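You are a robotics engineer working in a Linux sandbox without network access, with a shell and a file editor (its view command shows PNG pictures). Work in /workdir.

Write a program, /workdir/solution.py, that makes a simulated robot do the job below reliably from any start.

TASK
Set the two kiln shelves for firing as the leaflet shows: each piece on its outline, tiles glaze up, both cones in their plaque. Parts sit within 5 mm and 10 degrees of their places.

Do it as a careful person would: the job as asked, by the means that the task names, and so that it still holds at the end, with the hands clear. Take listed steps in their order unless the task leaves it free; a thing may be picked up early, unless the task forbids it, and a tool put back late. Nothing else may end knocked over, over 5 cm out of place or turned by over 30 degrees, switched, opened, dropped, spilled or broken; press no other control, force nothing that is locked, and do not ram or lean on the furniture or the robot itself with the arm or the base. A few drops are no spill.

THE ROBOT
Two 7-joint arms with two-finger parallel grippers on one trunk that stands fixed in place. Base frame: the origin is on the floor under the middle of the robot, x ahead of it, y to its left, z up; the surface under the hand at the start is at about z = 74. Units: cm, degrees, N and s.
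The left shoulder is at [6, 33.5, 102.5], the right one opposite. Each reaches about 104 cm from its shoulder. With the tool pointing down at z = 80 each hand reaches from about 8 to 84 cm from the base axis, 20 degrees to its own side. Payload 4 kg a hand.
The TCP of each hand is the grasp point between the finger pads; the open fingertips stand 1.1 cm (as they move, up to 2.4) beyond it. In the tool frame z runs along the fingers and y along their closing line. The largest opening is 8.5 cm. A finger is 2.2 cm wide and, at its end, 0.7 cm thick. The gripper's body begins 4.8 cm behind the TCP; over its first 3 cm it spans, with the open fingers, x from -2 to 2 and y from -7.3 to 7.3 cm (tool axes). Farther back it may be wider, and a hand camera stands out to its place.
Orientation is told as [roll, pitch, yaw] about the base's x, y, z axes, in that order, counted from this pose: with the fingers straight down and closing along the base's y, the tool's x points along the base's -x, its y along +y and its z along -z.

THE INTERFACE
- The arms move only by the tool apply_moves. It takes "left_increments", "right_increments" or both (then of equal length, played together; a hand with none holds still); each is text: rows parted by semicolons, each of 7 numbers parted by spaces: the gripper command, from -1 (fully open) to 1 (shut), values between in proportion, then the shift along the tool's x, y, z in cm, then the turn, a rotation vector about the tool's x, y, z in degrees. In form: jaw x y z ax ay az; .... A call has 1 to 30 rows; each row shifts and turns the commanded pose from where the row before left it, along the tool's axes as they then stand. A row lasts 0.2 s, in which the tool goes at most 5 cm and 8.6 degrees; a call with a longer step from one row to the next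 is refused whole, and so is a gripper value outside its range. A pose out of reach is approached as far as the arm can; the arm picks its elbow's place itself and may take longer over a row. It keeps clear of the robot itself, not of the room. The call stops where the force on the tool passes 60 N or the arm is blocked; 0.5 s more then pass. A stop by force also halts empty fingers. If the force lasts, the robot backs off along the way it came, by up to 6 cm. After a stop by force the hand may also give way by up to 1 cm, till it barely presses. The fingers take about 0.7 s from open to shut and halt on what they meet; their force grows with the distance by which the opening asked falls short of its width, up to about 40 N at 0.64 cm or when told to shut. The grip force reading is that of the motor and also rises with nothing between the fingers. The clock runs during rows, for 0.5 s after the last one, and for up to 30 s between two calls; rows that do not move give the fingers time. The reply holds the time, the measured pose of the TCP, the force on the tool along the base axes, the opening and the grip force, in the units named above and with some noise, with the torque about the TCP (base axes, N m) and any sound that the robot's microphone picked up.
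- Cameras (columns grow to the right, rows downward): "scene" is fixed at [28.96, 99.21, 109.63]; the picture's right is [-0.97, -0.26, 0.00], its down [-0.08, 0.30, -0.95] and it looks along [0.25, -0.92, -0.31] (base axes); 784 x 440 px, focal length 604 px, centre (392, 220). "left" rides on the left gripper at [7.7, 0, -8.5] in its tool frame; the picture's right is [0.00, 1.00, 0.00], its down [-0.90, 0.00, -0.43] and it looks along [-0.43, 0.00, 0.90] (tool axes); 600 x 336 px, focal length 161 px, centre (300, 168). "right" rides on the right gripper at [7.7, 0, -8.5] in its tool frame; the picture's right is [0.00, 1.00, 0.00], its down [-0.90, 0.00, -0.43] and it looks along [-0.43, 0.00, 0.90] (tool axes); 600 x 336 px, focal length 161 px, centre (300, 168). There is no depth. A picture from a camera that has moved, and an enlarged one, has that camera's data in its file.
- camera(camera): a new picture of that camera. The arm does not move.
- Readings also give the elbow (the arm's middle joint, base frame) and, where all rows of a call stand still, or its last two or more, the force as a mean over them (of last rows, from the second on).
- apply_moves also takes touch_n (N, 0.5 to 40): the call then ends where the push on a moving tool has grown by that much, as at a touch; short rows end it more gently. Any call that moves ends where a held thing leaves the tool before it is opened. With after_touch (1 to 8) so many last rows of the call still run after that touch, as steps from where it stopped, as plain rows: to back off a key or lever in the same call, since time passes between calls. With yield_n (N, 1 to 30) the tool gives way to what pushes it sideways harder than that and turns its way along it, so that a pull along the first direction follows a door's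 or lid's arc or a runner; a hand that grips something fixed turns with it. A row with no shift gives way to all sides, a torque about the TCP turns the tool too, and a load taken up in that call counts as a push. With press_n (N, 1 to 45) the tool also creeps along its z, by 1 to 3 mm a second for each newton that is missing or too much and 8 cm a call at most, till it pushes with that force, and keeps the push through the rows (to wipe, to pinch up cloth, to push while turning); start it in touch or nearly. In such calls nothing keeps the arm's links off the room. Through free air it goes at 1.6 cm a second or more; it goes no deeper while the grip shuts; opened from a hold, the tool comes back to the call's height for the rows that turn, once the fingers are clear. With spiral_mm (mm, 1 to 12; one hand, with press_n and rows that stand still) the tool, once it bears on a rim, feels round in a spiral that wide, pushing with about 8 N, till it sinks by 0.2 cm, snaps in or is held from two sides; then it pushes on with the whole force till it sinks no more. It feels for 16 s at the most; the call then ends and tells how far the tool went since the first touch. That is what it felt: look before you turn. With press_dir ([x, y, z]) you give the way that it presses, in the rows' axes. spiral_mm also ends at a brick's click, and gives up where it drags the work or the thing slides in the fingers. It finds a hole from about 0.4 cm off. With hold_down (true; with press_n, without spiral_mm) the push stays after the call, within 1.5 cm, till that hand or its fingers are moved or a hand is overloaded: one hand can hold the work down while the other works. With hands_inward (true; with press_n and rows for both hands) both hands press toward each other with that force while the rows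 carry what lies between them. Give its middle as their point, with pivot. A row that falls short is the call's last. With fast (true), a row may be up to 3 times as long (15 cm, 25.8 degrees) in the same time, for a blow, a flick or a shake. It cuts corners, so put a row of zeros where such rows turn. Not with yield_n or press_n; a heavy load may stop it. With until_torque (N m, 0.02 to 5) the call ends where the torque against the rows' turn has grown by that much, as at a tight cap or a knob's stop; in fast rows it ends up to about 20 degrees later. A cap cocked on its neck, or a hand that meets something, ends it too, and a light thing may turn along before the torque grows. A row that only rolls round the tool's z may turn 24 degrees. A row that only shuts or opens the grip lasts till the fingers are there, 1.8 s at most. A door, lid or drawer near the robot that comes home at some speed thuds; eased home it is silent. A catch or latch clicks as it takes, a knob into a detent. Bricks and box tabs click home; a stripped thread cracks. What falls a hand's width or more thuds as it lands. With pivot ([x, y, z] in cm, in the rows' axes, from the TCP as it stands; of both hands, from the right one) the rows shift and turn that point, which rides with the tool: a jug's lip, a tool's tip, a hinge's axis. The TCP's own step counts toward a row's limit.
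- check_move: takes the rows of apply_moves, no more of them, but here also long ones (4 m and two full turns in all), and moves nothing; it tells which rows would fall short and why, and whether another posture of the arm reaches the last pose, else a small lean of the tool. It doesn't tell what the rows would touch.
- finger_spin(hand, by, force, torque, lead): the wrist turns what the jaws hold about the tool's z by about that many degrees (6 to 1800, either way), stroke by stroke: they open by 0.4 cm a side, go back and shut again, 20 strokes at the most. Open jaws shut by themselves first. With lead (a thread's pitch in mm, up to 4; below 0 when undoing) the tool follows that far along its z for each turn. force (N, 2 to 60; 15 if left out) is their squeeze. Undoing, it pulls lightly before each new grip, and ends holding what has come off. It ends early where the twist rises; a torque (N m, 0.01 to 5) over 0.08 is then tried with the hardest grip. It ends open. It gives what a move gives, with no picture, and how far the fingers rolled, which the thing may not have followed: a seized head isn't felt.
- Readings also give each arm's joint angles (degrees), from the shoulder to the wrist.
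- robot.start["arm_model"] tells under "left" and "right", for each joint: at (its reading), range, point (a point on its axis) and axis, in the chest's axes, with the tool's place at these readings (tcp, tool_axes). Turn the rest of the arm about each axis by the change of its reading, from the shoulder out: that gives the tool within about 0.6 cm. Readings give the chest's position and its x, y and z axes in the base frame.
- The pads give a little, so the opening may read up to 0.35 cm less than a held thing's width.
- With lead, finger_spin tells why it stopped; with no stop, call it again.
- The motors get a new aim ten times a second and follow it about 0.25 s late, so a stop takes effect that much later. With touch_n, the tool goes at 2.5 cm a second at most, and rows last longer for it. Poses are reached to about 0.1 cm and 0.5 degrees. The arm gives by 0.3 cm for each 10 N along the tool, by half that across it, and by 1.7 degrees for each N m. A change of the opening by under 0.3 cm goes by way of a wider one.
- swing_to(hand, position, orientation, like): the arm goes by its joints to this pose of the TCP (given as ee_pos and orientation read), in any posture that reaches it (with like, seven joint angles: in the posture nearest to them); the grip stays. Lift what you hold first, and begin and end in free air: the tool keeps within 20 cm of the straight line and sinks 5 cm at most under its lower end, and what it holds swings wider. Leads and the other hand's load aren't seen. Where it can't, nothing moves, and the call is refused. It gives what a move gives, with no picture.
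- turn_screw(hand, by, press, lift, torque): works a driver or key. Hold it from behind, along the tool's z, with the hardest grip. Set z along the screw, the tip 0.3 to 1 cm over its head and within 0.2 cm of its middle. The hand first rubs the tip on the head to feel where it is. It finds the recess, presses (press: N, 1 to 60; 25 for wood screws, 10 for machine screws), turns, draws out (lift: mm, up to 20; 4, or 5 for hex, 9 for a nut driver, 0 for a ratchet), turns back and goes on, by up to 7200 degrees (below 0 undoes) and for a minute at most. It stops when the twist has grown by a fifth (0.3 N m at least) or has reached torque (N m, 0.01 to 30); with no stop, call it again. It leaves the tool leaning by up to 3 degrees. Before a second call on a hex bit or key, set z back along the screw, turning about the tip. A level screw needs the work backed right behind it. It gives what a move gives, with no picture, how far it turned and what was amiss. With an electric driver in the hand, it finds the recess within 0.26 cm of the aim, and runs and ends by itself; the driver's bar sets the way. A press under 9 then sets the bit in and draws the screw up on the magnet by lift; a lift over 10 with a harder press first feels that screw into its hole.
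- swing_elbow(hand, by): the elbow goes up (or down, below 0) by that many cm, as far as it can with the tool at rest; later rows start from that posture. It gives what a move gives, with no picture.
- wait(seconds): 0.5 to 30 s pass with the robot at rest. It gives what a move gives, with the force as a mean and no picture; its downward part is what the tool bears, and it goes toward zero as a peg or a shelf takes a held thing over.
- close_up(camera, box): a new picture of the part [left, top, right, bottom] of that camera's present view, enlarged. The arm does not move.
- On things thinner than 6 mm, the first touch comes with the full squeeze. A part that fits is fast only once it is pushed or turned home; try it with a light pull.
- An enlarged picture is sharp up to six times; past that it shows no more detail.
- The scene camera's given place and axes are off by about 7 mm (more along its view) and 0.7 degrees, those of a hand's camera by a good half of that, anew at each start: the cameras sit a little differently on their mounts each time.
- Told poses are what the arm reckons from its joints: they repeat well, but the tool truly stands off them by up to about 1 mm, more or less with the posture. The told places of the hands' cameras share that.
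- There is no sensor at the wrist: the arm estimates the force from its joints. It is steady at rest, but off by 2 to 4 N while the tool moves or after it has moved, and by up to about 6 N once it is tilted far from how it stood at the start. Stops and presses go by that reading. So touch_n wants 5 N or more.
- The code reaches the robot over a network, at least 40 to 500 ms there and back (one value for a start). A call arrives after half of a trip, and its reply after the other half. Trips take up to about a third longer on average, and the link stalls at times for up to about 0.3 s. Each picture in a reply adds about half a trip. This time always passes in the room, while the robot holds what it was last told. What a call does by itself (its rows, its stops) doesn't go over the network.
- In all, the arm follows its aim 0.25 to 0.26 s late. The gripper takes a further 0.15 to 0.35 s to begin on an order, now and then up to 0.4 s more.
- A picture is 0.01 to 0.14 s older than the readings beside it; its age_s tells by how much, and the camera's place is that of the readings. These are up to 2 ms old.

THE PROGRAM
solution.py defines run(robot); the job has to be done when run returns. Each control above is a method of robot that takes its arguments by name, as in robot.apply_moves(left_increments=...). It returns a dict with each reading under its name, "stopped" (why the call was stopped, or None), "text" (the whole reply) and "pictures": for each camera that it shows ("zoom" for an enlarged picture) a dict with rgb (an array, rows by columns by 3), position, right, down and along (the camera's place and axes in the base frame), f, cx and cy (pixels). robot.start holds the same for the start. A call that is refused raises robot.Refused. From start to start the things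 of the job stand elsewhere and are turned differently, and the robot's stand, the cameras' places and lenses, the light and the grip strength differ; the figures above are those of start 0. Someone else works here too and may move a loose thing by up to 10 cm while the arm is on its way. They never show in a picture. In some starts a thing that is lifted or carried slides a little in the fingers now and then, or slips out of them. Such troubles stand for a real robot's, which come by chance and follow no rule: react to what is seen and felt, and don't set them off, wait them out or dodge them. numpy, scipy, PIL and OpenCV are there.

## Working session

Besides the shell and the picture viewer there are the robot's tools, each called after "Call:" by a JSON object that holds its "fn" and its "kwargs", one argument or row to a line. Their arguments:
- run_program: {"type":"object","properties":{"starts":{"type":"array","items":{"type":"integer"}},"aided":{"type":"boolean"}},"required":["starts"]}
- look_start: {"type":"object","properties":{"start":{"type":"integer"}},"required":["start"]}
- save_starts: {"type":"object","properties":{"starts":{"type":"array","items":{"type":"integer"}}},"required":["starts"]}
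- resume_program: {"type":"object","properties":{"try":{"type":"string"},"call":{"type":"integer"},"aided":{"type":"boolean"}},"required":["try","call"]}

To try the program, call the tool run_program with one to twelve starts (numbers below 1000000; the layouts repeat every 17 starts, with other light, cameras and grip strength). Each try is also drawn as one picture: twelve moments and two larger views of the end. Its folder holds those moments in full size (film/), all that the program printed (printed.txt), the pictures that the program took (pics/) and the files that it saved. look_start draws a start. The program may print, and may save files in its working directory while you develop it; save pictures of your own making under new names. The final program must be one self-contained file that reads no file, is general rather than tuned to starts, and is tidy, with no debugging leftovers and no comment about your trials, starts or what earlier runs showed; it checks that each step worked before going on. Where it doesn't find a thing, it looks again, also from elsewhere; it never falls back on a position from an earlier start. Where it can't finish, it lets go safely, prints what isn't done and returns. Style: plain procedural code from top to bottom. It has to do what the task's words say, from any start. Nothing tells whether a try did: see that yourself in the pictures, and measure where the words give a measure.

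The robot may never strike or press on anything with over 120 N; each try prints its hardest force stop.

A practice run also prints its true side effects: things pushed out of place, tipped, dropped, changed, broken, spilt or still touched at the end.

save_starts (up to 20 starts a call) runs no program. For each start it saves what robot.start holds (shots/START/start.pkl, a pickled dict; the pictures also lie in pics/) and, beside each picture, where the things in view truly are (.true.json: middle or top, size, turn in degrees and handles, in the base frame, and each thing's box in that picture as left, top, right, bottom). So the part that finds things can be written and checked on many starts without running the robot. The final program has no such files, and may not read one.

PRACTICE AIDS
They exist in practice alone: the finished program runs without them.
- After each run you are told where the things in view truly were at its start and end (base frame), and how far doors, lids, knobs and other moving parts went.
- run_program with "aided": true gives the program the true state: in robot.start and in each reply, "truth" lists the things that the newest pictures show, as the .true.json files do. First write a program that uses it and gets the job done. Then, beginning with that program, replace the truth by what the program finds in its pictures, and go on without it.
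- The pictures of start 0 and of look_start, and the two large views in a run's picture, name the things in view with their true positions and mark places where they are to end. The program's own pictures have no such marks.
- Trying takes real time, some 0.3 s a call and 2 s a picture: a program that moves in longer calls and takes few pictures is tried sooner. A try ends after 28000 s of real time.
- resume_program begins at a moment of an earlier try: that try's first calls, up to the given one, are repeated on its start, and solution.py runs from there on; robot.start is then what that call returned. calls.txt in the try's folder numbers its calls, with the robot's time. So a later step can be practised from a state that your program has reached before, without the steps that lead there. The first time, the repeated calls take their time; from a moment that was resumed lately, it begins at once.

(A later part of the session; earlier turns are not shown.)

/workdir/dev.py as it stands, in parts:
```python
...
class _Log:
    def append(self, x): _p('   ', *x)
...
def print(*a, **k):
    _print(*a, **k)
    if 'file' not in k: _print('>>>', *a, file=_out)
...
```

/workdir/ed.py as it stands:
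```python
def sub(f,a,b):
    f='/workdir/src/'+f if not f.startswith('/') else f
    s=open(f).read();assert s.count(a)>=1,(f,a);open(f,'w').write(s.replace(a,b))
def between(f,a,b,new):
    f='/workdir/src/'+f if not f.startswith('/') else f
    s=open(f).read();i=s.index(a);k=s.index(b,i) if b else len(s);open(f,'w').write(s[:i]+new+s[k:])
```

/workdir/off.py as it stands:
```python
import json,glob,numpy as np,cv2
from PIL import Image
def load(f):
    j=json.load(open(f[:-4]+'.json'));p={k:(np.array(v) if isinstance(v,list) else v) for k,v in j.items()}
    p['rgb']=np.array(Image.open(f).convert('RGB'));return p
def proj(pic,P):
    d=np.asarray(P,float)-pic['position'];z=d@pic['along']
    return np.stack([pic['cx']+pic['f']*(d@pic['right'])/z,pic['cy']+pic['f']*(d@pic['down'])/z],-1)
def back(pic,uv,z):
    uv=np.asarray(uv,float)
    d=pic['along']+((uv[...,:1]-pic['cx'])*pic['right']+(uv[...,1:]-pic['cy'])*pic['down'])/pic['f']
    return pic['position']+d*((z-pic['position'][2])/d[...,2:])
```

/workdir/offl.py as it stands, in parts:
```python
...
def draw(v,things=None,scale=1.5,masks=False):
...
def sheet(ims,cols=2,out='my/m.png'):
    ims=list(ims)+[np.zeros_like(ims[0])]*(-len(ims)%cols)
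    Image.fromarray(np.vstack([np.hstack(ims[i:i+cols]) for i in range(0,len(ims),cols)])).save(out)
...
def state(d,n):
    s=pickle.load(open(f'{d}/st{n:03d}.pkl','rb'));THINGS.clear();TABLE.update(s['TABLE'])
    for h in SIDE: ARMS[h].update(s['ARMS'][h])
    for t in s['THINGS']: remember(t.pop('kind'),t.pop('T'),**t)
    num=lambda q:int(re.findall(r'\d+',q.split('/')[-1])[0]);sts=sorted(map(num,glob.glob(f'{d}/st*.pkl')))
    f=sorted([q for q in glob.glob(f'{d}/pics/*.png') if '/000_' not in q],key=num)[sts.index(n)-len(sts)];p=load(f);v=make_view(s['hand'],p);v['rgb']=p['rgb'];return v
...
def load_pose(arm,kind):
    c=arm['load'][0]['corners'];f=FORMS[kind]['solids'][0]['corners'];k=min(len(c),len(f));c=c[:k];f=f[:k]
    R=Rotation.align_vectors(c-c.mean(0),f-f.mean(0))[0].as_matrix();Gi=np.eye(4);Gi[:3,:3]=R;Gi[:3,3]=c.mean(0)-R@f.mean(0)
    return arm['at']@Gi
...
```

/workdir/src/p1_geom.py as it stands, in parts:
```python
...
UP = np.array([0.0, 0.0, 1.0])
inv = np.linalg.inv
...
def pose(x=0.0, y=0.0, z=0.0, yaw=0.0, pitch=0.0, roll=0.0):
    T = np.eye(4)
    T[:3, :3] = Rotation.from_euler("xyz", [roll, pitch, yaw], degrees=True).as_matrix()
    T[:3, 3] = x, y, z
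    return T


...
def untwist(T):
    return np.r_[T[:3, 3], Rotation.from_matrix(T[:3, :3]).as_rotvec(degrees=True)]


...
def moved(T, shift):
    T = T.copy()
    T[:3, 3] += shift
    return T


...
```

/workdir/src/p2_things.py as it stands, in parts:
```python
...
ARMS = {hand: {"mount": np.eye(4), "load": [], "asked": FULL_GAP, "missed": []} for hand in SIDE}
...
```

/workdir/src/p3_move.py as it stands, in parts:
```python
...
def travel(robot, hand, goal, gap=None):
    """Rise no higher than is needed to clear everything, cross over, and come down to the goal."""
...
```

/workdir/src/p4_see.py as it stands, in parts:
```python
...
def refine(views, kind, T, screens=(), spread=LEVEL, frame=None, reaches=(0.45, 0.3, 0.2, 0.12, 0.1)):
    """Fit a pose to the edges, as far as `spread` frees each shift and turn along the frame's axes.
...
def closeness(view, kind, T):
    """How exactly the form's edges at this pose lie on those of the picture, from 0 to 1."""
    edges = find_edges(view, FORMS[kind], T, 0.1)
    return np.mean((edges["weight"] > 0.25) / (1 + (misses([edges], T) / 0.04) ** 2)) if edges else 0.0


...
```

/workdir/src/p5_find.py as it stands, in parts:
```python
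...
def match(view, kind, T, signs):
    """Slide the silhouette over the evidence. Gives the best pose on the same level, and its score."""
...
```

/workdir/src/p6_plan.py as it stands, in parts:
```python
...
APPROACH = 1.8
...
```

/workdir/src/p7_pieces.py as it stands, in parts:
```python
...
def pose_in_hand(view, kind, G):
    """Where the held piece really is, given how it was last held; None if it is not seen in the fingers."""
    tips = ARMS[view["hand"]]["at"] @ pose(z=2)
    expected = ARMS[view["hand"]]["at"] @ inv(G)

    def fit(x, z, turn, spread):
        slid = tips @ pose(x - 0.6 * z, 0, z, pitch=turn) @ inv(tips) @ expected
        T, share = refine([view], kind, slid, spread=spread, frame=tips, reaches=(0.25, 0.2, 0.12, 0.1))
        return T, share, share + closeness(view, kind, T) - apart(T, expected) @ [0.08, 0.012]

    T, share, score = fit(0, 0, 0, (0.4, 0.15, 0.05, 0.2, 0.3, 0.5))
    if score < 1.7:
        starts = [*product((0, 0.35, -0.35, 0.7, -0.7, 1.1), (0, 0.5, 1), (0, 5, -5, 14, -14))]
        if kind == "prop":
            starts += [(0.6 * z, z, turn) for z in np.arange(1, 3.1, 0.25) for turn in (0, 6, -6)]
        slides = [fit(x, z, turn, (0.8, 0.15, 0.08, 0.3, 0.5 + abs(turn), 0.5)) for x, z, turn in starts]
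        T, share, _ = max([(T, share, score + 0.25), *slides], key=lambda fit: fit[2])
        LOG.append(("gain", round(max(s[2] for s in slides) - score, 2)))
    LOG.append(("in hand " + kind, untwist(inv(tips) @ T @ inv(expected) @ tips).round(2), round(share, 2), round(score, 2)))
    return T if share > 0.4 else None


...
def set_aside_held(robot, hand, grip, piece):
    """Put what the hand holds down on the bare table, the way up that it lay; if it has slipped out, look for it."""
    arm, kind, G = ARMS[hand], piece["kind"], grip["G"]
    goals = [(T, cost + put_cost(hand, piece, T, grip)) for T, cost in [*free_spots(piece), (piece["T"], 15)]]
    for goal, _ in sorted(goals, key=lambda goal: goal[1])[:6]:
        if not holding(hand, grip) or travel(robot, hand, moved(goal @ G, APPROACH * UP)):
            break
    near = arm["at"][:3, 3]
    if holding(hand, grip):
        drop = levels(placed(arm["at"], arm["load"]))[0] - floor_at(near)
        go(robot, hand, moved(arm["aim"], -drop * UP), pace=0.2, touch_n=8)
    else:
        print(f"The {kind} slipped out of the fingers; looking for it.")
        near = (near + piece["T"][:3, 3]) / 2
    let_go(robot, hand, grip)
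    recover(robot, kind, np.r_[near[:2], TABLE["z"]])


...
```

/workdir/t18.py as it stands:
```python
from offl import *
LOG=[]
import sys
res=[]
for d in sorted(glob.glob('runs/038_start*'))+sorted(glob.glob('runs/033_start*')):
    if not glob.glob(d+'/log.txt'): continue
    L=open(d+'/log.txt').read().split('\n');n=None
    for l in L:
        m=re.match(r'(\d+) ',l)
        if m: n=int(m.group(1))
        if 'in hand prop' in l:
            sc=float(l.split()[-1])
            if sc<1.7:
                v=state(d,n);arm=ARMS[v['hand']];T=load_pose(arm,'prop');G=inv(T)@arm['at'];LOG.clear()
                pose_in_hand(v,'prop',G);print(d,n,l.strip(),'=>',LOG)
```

```bash
cd /workdir; sed -i '/^LOG=\[\]/d' t18.py; sed -i 's/print(d,n,l.strip(),.=>.,LOG)/print(d,n,l.strip()[13:],"=>",LOG[-1][1].tolist(),LOG[-1][2:])/' t18.py; python3 t18.py 2>&1 | cut -c1-200
```

```text
runs/038_start51 188 [ 0.28  0.01 -0.    0.01  0.    0.07] 1.0 1.68 => [0.28, 0.01, -0.0, 0.01, 0.0, 0.07] (np.float64(1.0), np.float64(1.68))
runs/038_start51 204 [-0.03 -0.02  0.01  0.    0.06 -0.  ] 0.96 1.67 => [-0.03, -0.02, 0.01, 0.0, 0.06, -0.0] (np.float64(0.96), np.float64(1.67))
runs/038_start52 179 [-0.18  0.02 -0.03  0.    0.09 -0.02] 0.96 1.6 => [-0.18, 0.02, -0.03, 0.0, 0.09, -0.02] (np.float64(0.96), np.float64(1.6))
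runs/038_start52 193 [-0.17  0.03 -0.02 -0.02  0.1  -0.07] 0.92 1.62 => [-0.17, 0.03, -0.02, -0.02, 0.1, -0.07] (np.float64(0.92), np.float64(1.62))
runs/038_start52 209 [-0.02 -0.01 -0.01 -0.03  0.05 -0.05] 0.93 1.63 => [-0.02, -0.01, -0.01, -0.03, 0.05, -0.05] (np.float64(0.93), np.float64(1.63))
runs/038_start52 223 [ 0.04 -0.04  0.02 -0.01 -0.04 -0.01] 0.97 1.64 => [0.04, -0.04, 0.02, -0.01, -0.04, -0.01] (np.float64(0.97), np.float64(1.64))
runs/038_start53 164 [ 0.08  0.08  0.03  0.02 -0.07  0.03] 0.95 1.67 => [0.08, 0.08, 0.03, 0.02, -0.07, 0.03] (np.float64(0.95), np.float64(1.67))
runs/038_start53 208 [ 0.05  0.11  0.04  0.   -0.12  0.04] 0.95 1.58 => [0.05, 0.11, 0.04, 0.0, -0.12, 0.04] (np.float64(0.95), np.float64(1.58))
runs/038_start53 211 [ 0.02  0.06  0.03  0.06 -0.17  0.05] 0.99 1.59 => [0.02, 0.06, 0.03, 0.06, -0.17, 0.05] (np.float64(0.99), np.float64(1.59))
runs/038_start53 244 [ 0.    0.09  0.05  0.04 -0.11  0.02] 0.93 1.55 => [0.0, 0.09, 0.05, 0.04, -0.11, 0.02] (np.float64(0.93), np.float64(1.55))
runs/038_start54 162 [ 0.08  0.03  0.   -0.02 -0.03  0.02] 0.55 0.94 => [0.08, 0.03, 0.0, -0.02, -0.03, 0.02] (np.float64(0.55), np.float64(0.94))
runs/038_start54 228 [-0.14  0.08 -0.02 -0.01  0.02 -0.01] 0.88 1.59 => [-0.14, 0.08, -0.02, -0.01, 0.02, -0.01] (np.float64(0.88), np.float64(1.59))
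runs/038_start54 282 [-0.02 -0.04 -0.01 -0.01  0.02  0.06] 0.85 1.56 => [-0.02, -0.04, -0.01, -0.01, 0.02, 0.06] (np.float64(0.85), np.float64(1.56))
runs/038_start55 206 [0.05 0.08 0.   0.02 0.01 0.06] 0.99 1.69 => [0.05, 0.08, 0.0, 0.02, 0.01, 0.06] (np.float64(0.99), np.float64(1.69))
runs/038_start57 190 [-0.2   0.    0.46 -0.02  1.36 -0.01] 1.0 1.39 => [-0.2, 0.0, 0.46, -0.02, 1.36, -0.01] (np.float64(1.0), np.float64(1.39))
runs/038_start57 204 [ 0.03 -0.    0.03  0.02 -0.02 -0.  ] 0.94 1.61 => [0.03, -0.0, 0.03, 0.02, -0.02, -0.0] (np.float64(0.94), np.float64(1.61))
runs/038_start59 176 [ 0.04 -0.02  0.02 -0.03  0.05 -0.05] 0.97 1.65 => [0.04, -0.02, 0.02, -0.03, 0.05, -0.05] (np.float64(0.97), np.float64(1.65))
runs/038_start59 190 [ 0.26 -0.01  0.02 -0.02  0.02 -0.01] 0.96 1.54 => [0.26, -0.01, 0.02, -0.02, 0.02, -0.01] (np.float64(0.96), np.float64(1.54))
runs/038_start60 211 [-0.02  0.05 -0.01  0.01  0.14 -0.01] 0.97 1.67 => [-0.02, 0.05, -0.01, 0.01, 0.14, -0.01] (np.float64(0.97), np.float64(1.67))
runs/038_start61 202 [0.11 0.05 0.02 0.02 0.05 0.04] 0.96 1.67 => [0.11, 0.05, 0.02, 0.02, 0.05, 0.04] (np.float64(0.96), np.float64(1.67))
runs/038_start62 202 [0.15 0.02 0.03 0.01 0.01 0.  ] 0.93 1.56 => [0.15, 0.02, 0.03, 0.01, 0.01, 0.0] (np.float64(0.93), np.float64(1.56))
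runs/033_start1 227 [-0.1   0.04 -0.02  0.01  0.08  0.01] 0.93 1.67 => [-0.1, 0.04, -0.02, 0.01, 0.08, 0.01] (np.float64(0.93), np.float64(1.67))
runs/033_start16 255 [-0.1  -0.09  0.01  0.01  0.04  0.02] 0.95 1.63 => [-0.1, -0.09, 0.01, 0.01, 0.04, 0.02] (np.float64(0.95), np.float64(1.63))
runs/033_start16 270 [ 0.09  0.04  0.03  0.03 -0.14 -0.03] 0.94 1.51 => [0.09, 0.04, 0.03, 0.03, -0.14, -0.03] (np.float64(0.94), np.float64(1.51))
runs/033_start2 280 [ 0.1  -0.04  0.02  0.01  0.05  0.02] 1.0 1.69 => [0.1, -0.04, 0.02, 0.01, 0.05, 0.02] (np.float64(1.0), np.float64(1.69))
runs/033_start2 295 [-0.    0.03  0.    0.04 -0.03  0.02] 0.95 1.69 => [-0.0, 0.03, 0.0, 0.04, -0.03, 0.02] (np.float64(0.95), np.float64(1.69))
runs/033_start26 284 [-0.16 -0.08 -0.02 -0.01 -0.02 -0.07] 0.84 1.42 => [-0.16, -0.08, -0.02, -0.01, -0.02, -0.07] (np.float64(0.84), np.float64(1.42))
runs/033_start26 329 [-0.04 -0.1  -0.02 -0.01  0.01 -0.02] 0.9 1.47 => [-0.04, -0.1, -0.02, -0.01, 0.01, -0.02] (np.float64(0.9), np.float64(1.47))
runs/033_start27 263 [ 0.09  0.02  0.   -0.03  0.02 -0.09] 0.99 1.65 => [0.09, 0.02, 0.0, -0.03, 0.02, -0.09] (np.float64(0.99), np.float64(1.65))
runs/033_start28 285 [-0.03  0.02  0.46 -0.02  0.97 -0.01] 1.0 1.38 => [-0.03, 0.02, 0.46, -0.02, 0.97, -0.01] (np.float64(1.0), np.float64(1.38))
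runs/033_start3 283 [-0.15 -0.01  0.04  0.   -0.06  0.02] 0.97 1.65 => [-0.15, -0.01, 0.04, 0.0, -0.06, 0.02] (np.float64(0.97), np.float64(1.65))
runs/033_start3 297 [-0.02 -0.01  0.03  0.02 -0.03  0.02] 0.94 1.61 => [-0.02, -0.01, 0.03, 0.02, -0.03, 0.02] (np.float64(0.94), np.float64(1.61))
runs/033_start4 258 [ 0.1  -0.08  0.01  0.02  0.01  0.06] 0.96 1.63 => [0.1, -0.08, 0.01, 0.02, 0.01, 0.06] (np.float64(0.96), np.float64(1.63))
```

```bash
cd /workdir; cat > t19.py <<'E'
from offl import *
d='runs/038_start54'
v=state(d,162);arm=ARMS[v['hand']];T=load_pose(arm,'prop');tips=arm['at']@pose(z=2)
ims=[draw(v,[{'kind':'prop','T':T}],1.3)]
res=[]
for x,z,turn in product(np.arange(-1.5,2.6,.4),np.arange(0,3.1,.5),(0,10,-10,20,-20)):
    S=tips@pose(x,0,z,pitch=turn)@inv(tips)@T
    P,share=refine([v],'prop',S,spread=(0.8,.15,.3,.3,5,.5),frame=tips,reaches=(.25,.2,.12,.1))
    res.append((share+closeness(v,'prop',P),share,untwist(inv(tips)@P@inv(T)@tips).round(2),P))
res.sort(key=lambda r:-r[0])
for r in res[:8]: print(r[:3])
ims.append(draw(v,[{'kind':'prop','T':res[0][3]}],1.3))
v=state(d,228);arm=ARMS[v['hand']];T=load_pose(arm,'prop');ims.append(draw(v,[{'kind':'prop','T':T}],1.3))
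sheet(ims,2)
E
python3 t19.py
```

```text
(np.float64(1.2146794518767081), np.float64(0.7288135593220338), array([ 0.35,  0.02,  2.55, -0.08, 13.14,  0.1 ]))
(np.float64(1.2104682516362706), np.float64(0.71875), array([ 0.3 ,  0.03,  2.6 , -0.07, 12.94,  0.1 ]))
(np.float64(1.1907968657328616), np.float64(0.6842105263157895), array([-0.25,  0.05,  1.6 ,  0.04, -7.19,  0.02]))
(np.float64(1.1878700534011073), np.float64(0.6875), array([ 0.07,  0.02,  2.85, -0.1 , 11.97,  0.16]))
(np.float64(1.1867385496919858), np.float64(0.7358490566037735), array([ 0.38,  0.02,  2.57, -0.08, 14.67,  0.12]))
(np.float64(1.1857729941659048), np.float64(0.6935483870967742), array([ 0.83, -0.05,  2.01, -0.04, 14.53,  0.07]))
(np.float64(1.181462304825677), np.float64(0.6933333333333334), array([-0.37,  0.04,  1.74,  0.06, -7.32,  0.01]))
(np.float64(1.1792967897014461), np.float64(0.6885245901639344), array([ 1.19, -0.09,  1.66, -0.  , 17.31, -0.  ]))
```

View /workdir/my/m.png

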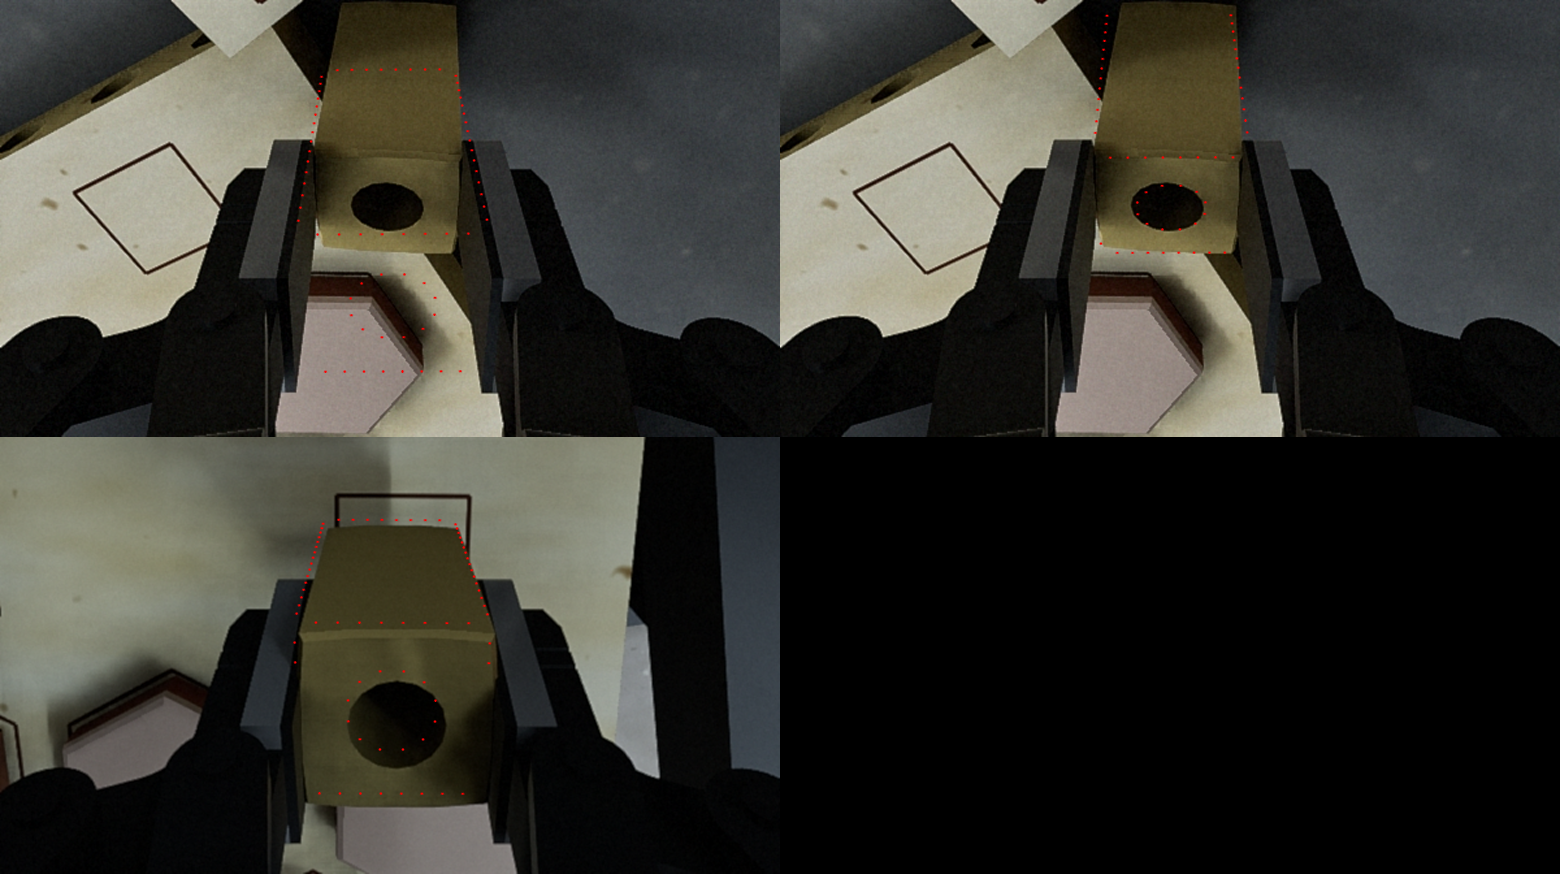

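```bash
cd /workdir; for k in hexagon prop plaque liner oblong cone; do echo -n "$k: "; cat runs/03[0-8]_start*/log.txt runs/02[6-9]_start*/log.txt 2>/dev/null | grep "in hand $k" | awk '{print $(NF-1)}' | sort -n | awk '{a[NR]=$1} END{printf "n=%d lowest:",NR; for(i=1;i<=14;i++) printf " %s",a[i]; print ""}'; done; grep -E "in hand .* 0\.[0-6][0-9]? [0-9.]+$" runs/03[0-8]_start*/log.txt runs/02[6-9]_start*/log.txt | cut -c1-150
```

```text
hexagon: n=434 lowest: -0.08] -0.07] -0.07] -0.06] -0.06] -0.06] -0.06] -0.05] -0.05] -0.05] -0.04] -0.04] -0.04] -0.04]
prop: n=200 lowest: 0.55 0.62 0.74 0.75 0.78 0.82 0.84 0.85 0.85 0.88 0.88 0.89 0.89 0.9
plaque: n=59 lowest: ] 0.85 0.87 0.87 0.87 0.87 0.88 0.88 0.88 0.88 0.88 0.89 0.89 0.89
liner: n=95 lowest: -0.19] -0.08] 0.88 0.88 0.88 0.89 0.9 0.9 0.9 0.9 0.91 0.91 0.91 0.92
oblong: n=96 lowest: -0.17] -0.09] -0.06] 0.86 0.87 0.88 0.89 0.91 0.91 0.93 0.93 0.93 0.93 0.93
cone: n=151 lowest: -0.02] -0.01] 0.02] 0.03] 0.03] 0.05] 0.07] 0.07] 0.59 0.63 0.63 0.64 0.64 0.64
runs/032_start14/log.txt:    in hand cone [ 0.   -0.02  0.01 -0.   -0.04 -0.  ] 0.64 1.18
runs/032_start14/log.txt:    in hand cone [ 0.07 -0.02  0.01  0.   -0.01 -0.03] 0.65 1.22
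runs/032_start14/log.txt:    in hand cone [ 0.09 -0.03  0.01  0.   -0.04 -0.03] 0.65 1.19
runs/032_start14/log.txt:    in hand cone [ 0.1  -0.02  0.01  0.01 -0.03 -0.02] 0.65 1.19
runs/032_start14/log.txt:    in hand cone [-0.   -0.02  0.    0.   -0.04 -0.02] 0.64 1.19
runs/032_start14/log.txt:    in hand cone [ 0.03 -0.02  0.01  0.   -0.04  0.01] 0.65 1.21
runs/032_start14/log.txt:    in hand cone [ 0.   -0.02  0.01  0.   -0.03 -0.01] 0.64 1.21
runs/032_start14/log.txt:    in hand cone [ 0.04 -0.02  0.01  0.01 -0.03 -0.01] 0.65 1.21
runs/032_start14/log.txt:    in hand cone [ 0.04 -0.01  0.01 -0.   -0.03 -0.01] 0.65 1.21
runs/032_start14/log.txt:    in hand cone [ 0.05 -0.02  0.01  0.   -0.02 -0.02] 0.65 1.23
runs/032_start14/log.txt:    in hand cone [ 0.06 -0.02  0.01  0.01 -0.02 -0.03] 0.65 1.23
runs/032_start14/log.txt:    in hand cone [-0.01 -0.02  0.01  0.   -0.03 -0.01] 0.64 1.2
runs/032_start14/log.txt:    in hand cone [ 0.07 -0.02  0.01  0.   -0.04  0.  ] 0.65 1.17
runs/032_start14/log.txt:    in hand cone [ 0.03 -0.01  0.01 -0.   -0.03  0.03] 0.65 1.22
runs/032_start14/log.txt:    in hand cone [ 0.07 -0.02  0.01  0.   -0.03 -0.  ] 0.65 1.23
runs/032_start14/log.txt:    in hand cone [ 0.06 -0.02  0.01  0.   -0.02 -0.01] 0.64 1.2
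runs/032_start14/log.txt:    in hand cone [ 0.01 -0.02  0.01  0.   -0.04 -0.01] 0.64 1.21
runs/032_start14/log.txt:    in hand cone [-0.02 -0.02  0.01  0.01 -0.03 -0.01] 0.64 1.22
runs/032_start14/log.txt:    in hand cone [-0.02 -0.    0.01  0.   -0.04 -0.  ] 0.63 1.18
runs/032_start14/log.txt:    in hand cone [ 0.07 -0.02  0.01  0.   -0.03 -0.02] 0.65 1.2
runs/032_start14/log.txt:    in hand cone [ 0.04 -0.01  0.01  0.   -0.03 -0.01] 0.65 1.23
runs/032_start14/log.txt:    in hand cone [ 0.1  -0.02  0.01  0.01 -0.03 -0.  ] 0.67 1.23
runs/032_start14/log.txt:    in hand cone [ 0.04 -0.01  0.01 -0.   -0.03  0.  ] 0.65 1.22
runs/032_start14/log.txt:    in hand cone [ 0.02 -0.02  0.01  0.   -0.03 -0.02] 0.65 1.22
runs/032_start14/log.txt:    in hand cone [ 0.01 -0.02  0.01 -0.   -0.03  0.  ] 0.64 1.2
runs/032_start14/log.txt:    in hand cone [ 0.02 -0.02  0.    0.01 -0.04 -0.01] 0.65 1.22
runs/032_start14/log.txt:    in hand cone [ 0.01 -0.01  0.01  0.    0.03 -0.  ] 0.67 1.17
runs/032_start14/log.txt:    in hand cone [ 0.03 -0.02  0.    0.   -0.03 -0.01] 0.65 1.24
runs/032_start14/log.txt:    in hand cone [ 0.02 -0.02  0.01  0.   -0.04 -0.  ] 0.65 1.22
runs/032_start14/log.txt:    in hand cone [ 0.07 -0.02  0.01  0.01 -0.02 -0.01] 0.65 1.24
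runs/032_start14/log.txt:    in hand cone [ 0.04 -0.01  0.01  0.   -0.03 -0.01] 0.65 1.2
runs/032_start14/log.txt:    in hand cone [ 0.02 -0.02  0.01  0.   -0.04 -0.01] 0.65 1.23
runs/032_start14/log.txt:    in hand cone [ 0.04 -0.02  0.01  0.01 -0.02 -0.03] 0.65 1.23
runs/032_start14/log.txt:    in hand cone [-0.05 -0.02  0.01  0.   -0.03 -0.01] 0.63 1.19
runs/032_start14/log.txt:    in hand cone [ 0.03 -0.02  0.01  0.   -0.03 -0.01] 0.65 1.2
runs/032_start14/log.txt:    in hand cone [-0.01 -0.02  0.    0.01 -0.03 -0.02] 0.64 1.22
runs/032_start14/log.txt:    in hand cone [ 0.01 -0.02  0.01 -0.   -0.03  0.  ] 0.64 1.19
runs/032_start14/log.txt:    in hand cone [ 0.03 -0.01  0.01  0.   -0.03  0.02] 0.65 1.2
runs/032_start14/log.txt:    in hand cone [ 0.07 -0.01  0.01  0.   -0.02 -0.  ] 0.64 1.2
runs/032_start8/log.txt:    in hand prop [0.2  0.02 0.   0.01 0.03 0.  ] 0.62 1.08
runs/038_start54/log.txt:    in hand prop [ 0.08  0.03  0.   -0.02 -0.03  0.02] 0.55 0.94
runs/038_start59/log.txt:    in hand cone [ 0.02 -0.    0.   -0.02 -0.01 -0.05] 0.69 1.27
runs/038_start62/log.txt:    in hand cone [ 0.13  0.02  0.01 -0.01  0.03 -0.03] 0.59 1.07
runs/038_start62/log.txt:    in hand cone [ 0.16  0.02  0.03  0.01 -0.02 -0.  ] 0.69 1.18
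```

```bash
cd /workdir; grep -E -B4 -A10 "in hand prop .* 0\.(62|74|75|78) [0-9.]+$" runs/03[0-8]_start*/log.txt runs/02[6-9]_start*/log.txt | grep -E "in hand|lowered|seat|close_up" | cut -c1-150; cat > t19.py <<'E'
from offl import *
ims=[]
for d in sorted(glob.glob('runs/03*_start*'))+sorted(glob.glob('runs/02[6-9]_start*')):
    if not glob.glob(d+'/log.txt'): continue
    n=None
    for l in open(d+'/log.txt').read().split('\n'):
        m=re.match(r'(\d+) ',l)
        if m: n=int(m.group(1))
        if 'in hand prop' in l and float(l.split()[-2])<0.8:
            v=state(d,n);arm=ARMS[v['hand']];T=load_pose(arm,'prop');im=draw(v,[{'kind':'prop','T':T}],1.0);cv2.putText(im,f'{d} {n} {l.split()[-2]}',(5,20),0,.6,(255,255,0),2);ims.append(cv2.resize(im,(600,336)))
sheet(ims,2)
E
python3 t19.py
```

```text
runs/032_start10/log.txt-274 close_up left   
runs/032_start10/log.txt:    in hand prop [0.02 0.04 0.03 0.01 0.07 0.06] 0.78 1.26
runs/032_start10/log.txt-    lowered to [0.04 0.02 0.23]
runs/032_start8/log.txt-158 close_up right   
runs/032_start8/log.txt:    in hand prop [0.2  0.02 0.   0.01 0.03 0.  ] 0.62 1.08
runs/032_start8/log.txt-    lowered to [0.14 0.02 1.7 ]
runs/032_start8/log.txt-163 close_up right   
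runs/032_start8/log.txt:    in hand prop [-0.04  0.02  0.49 -0.02 -1.73 -0.01] 0.75 0.98
runs/032_start8/log.txt-166 close_up right   
runs/032_start8/log.txt-    in hand prop [-0.29  0.    1.03  0.02 -5.67  0.02] 0.99 1.12
runs/032_start8/log.txt-169 close_up right   
runs/032_start8/log.txt-215 close_up right   
runs/032_start8/log.txt:    in hand prop [ 0.15  0.12  1.03 -0.07  5.43  0.04] 0.74 0.82
runs/032_start8/log.txt-218 close_up right   
runs/032_start8/log.txt-    in hand prop [-0.26  0.03  0.67 -0.08  1.27  0.03] 0.96 0.95
runs/032_start8/log.txt-221 close_up right   
```

View /workdir/my/m.png

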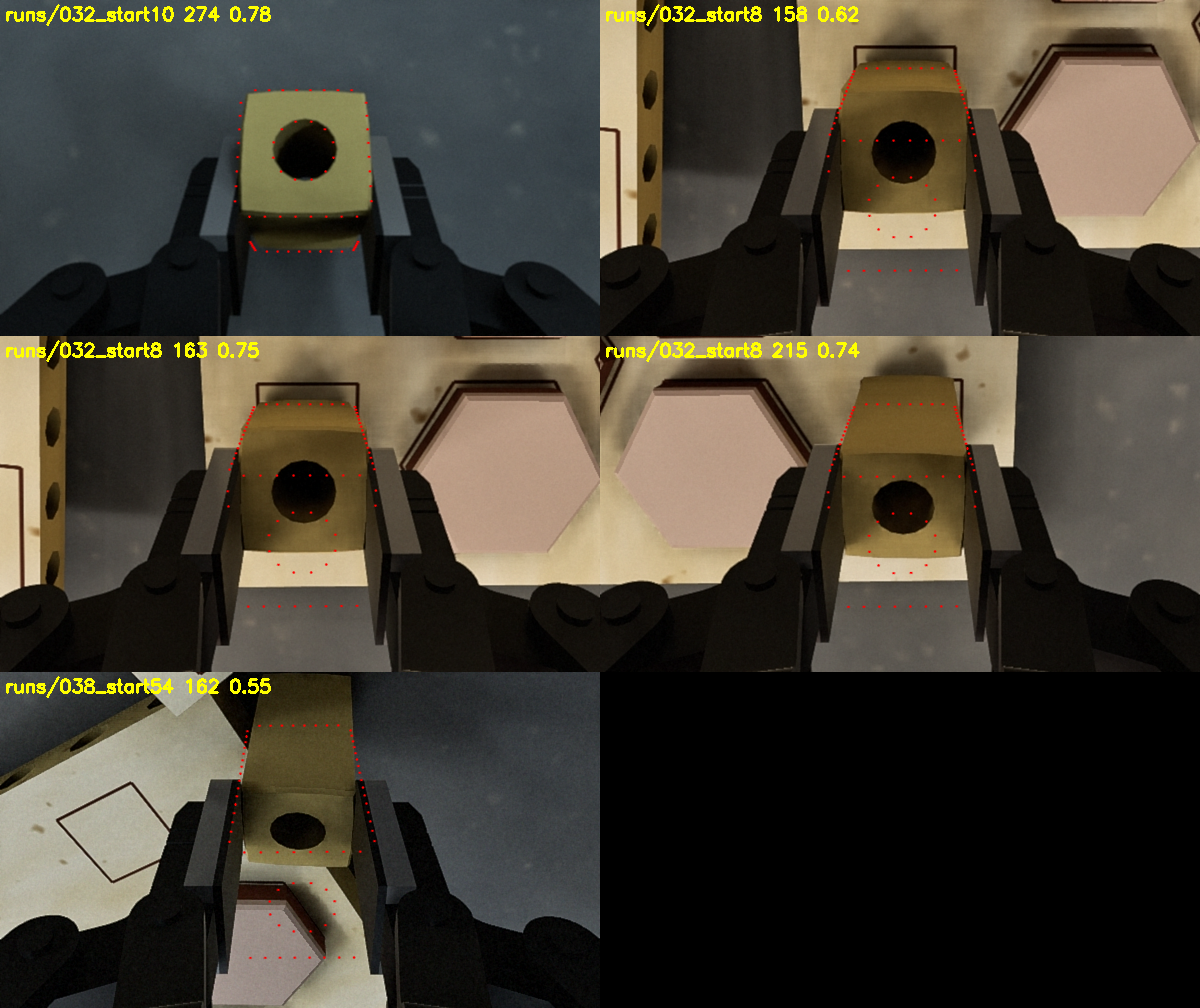

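```bash
cd /workdir; python3 - <<'E'
from ed import *
sub('p7_pieces.py','''            starts += [(0.6 * z, z, turn) for z in np.arange(1, 3.1, 0.25) for turn in (0, 6, -6)]
''','''            starts += [(0.6 * z + x, z, turn) for x, z, turn in product((0, 0.4, -0.4), (1.4, 2, 2.6), (0, 8, -8))]
''')
sub('p7_pieces.py','''    return T if share > 0.4 else None
''','''    return T if share > (0.7 if kind == "prop" else 0.4) else None
''')
sub('p7_pieces.py','''travel(robot, hand, moved(goal @ G, APPROACH * UP)):
            break
    near''','''travel(robot, hand, moved(goal @ G, 2 * APPROACH * UP)):
            break
    near''')
E
cat > t19.py <<'E'
from offl import *
ims=[]
for d,n in (('032_start10',274),('032_start8',158),('032_start8',163),('032_start8',215),('038_start54',162),('038_start57',190)):
    v=state('runs/'+d,n);arm=ARMS[v['hand']];T=load_pose(arm,'prop');G=inv(T)@arm['at'];t=time.time()
    P=pose_in_hand(v,'prop',G);print(d,n,LOG[-2:],round(time.time()-t,1))
    ims.append(cv2.resize(draw(v,[] if P is None else [{'kind':'prop','T':P}],1.0),(600,336)))
sheet(ims,2)
E
python3 t19.py; python3 t18.py | awk -F'=>' '{print $2}' | cut -c1-50 | sort | uniq | wc -l;  python3 t18.py | cut -c1-140 | awk '{ if ($0 ~ /\[[-0-9.]+, [-0-9.]+, (0\.[3-9]|[12])/) print }'
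```

```text
032_start10 274 [('gain', np.float64(0.23)), ('in hand prop', array([0.02, 0.04, 0.03, 0.01, 0.07, 0.06]), np.float64(0.78), np.float64(1.26))] 0.9
032_start8 158 [('gain', np.float64(0.41)), ('in hand prop', array([-0.16,  0.01,  1.44, -0.02, -7.36,  0.01]), np.float64(0.99), np.float64(1.08))] 1.0
032_start8 163 [('gain', np.float64(0.43)), ('in hand prop', array([-0.26,  0.01,  1.43,  0.03, -7.35,  0.05]), np.float64(0.96), np.float64(0.98))] 1.0
032_start8 215 [('gain', np.float64(0.55)), ('in hand prop', array([-0.31,  0.03,  1.92, -0.15,  7.26,  0.08]), np.float64(0.95), np.float64(0.82))] 1.1
038_start54 162 [('gain', np.float64(0.07)), ('in hand prop', array([ 0.08,  0.03,  0.  , -0.02, -0.03,  0.02]), np.float64(0.55), np.float64(0.94))] 1.0
038_start57 190 [('gain', np.float64(0.34)), ('in hand prop', array([-0.2 ,  0.  ,  0.46, -0.02,  1.36, -0.01]), np.float64(1.0), np.float64(1.39))] 1.0
33
runs/038_start57 190 [-0.2   0.    0.46 -0.02  1.36 -0.01] 1.0 1.39 => [-0.2, 0.0, 0.46, -0.02, 1.36, -0.01] (np.float64(1.0), np.float64(1.
runs/033_start28 285 [-0.03  0.02  0.46 -0.02  0.97 -0.01] 1.0 1.38 => [-0.03, 0.02, 0.46, -0.02, 0.97, -0.01] (np.float64(1.0), np.float64(
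```

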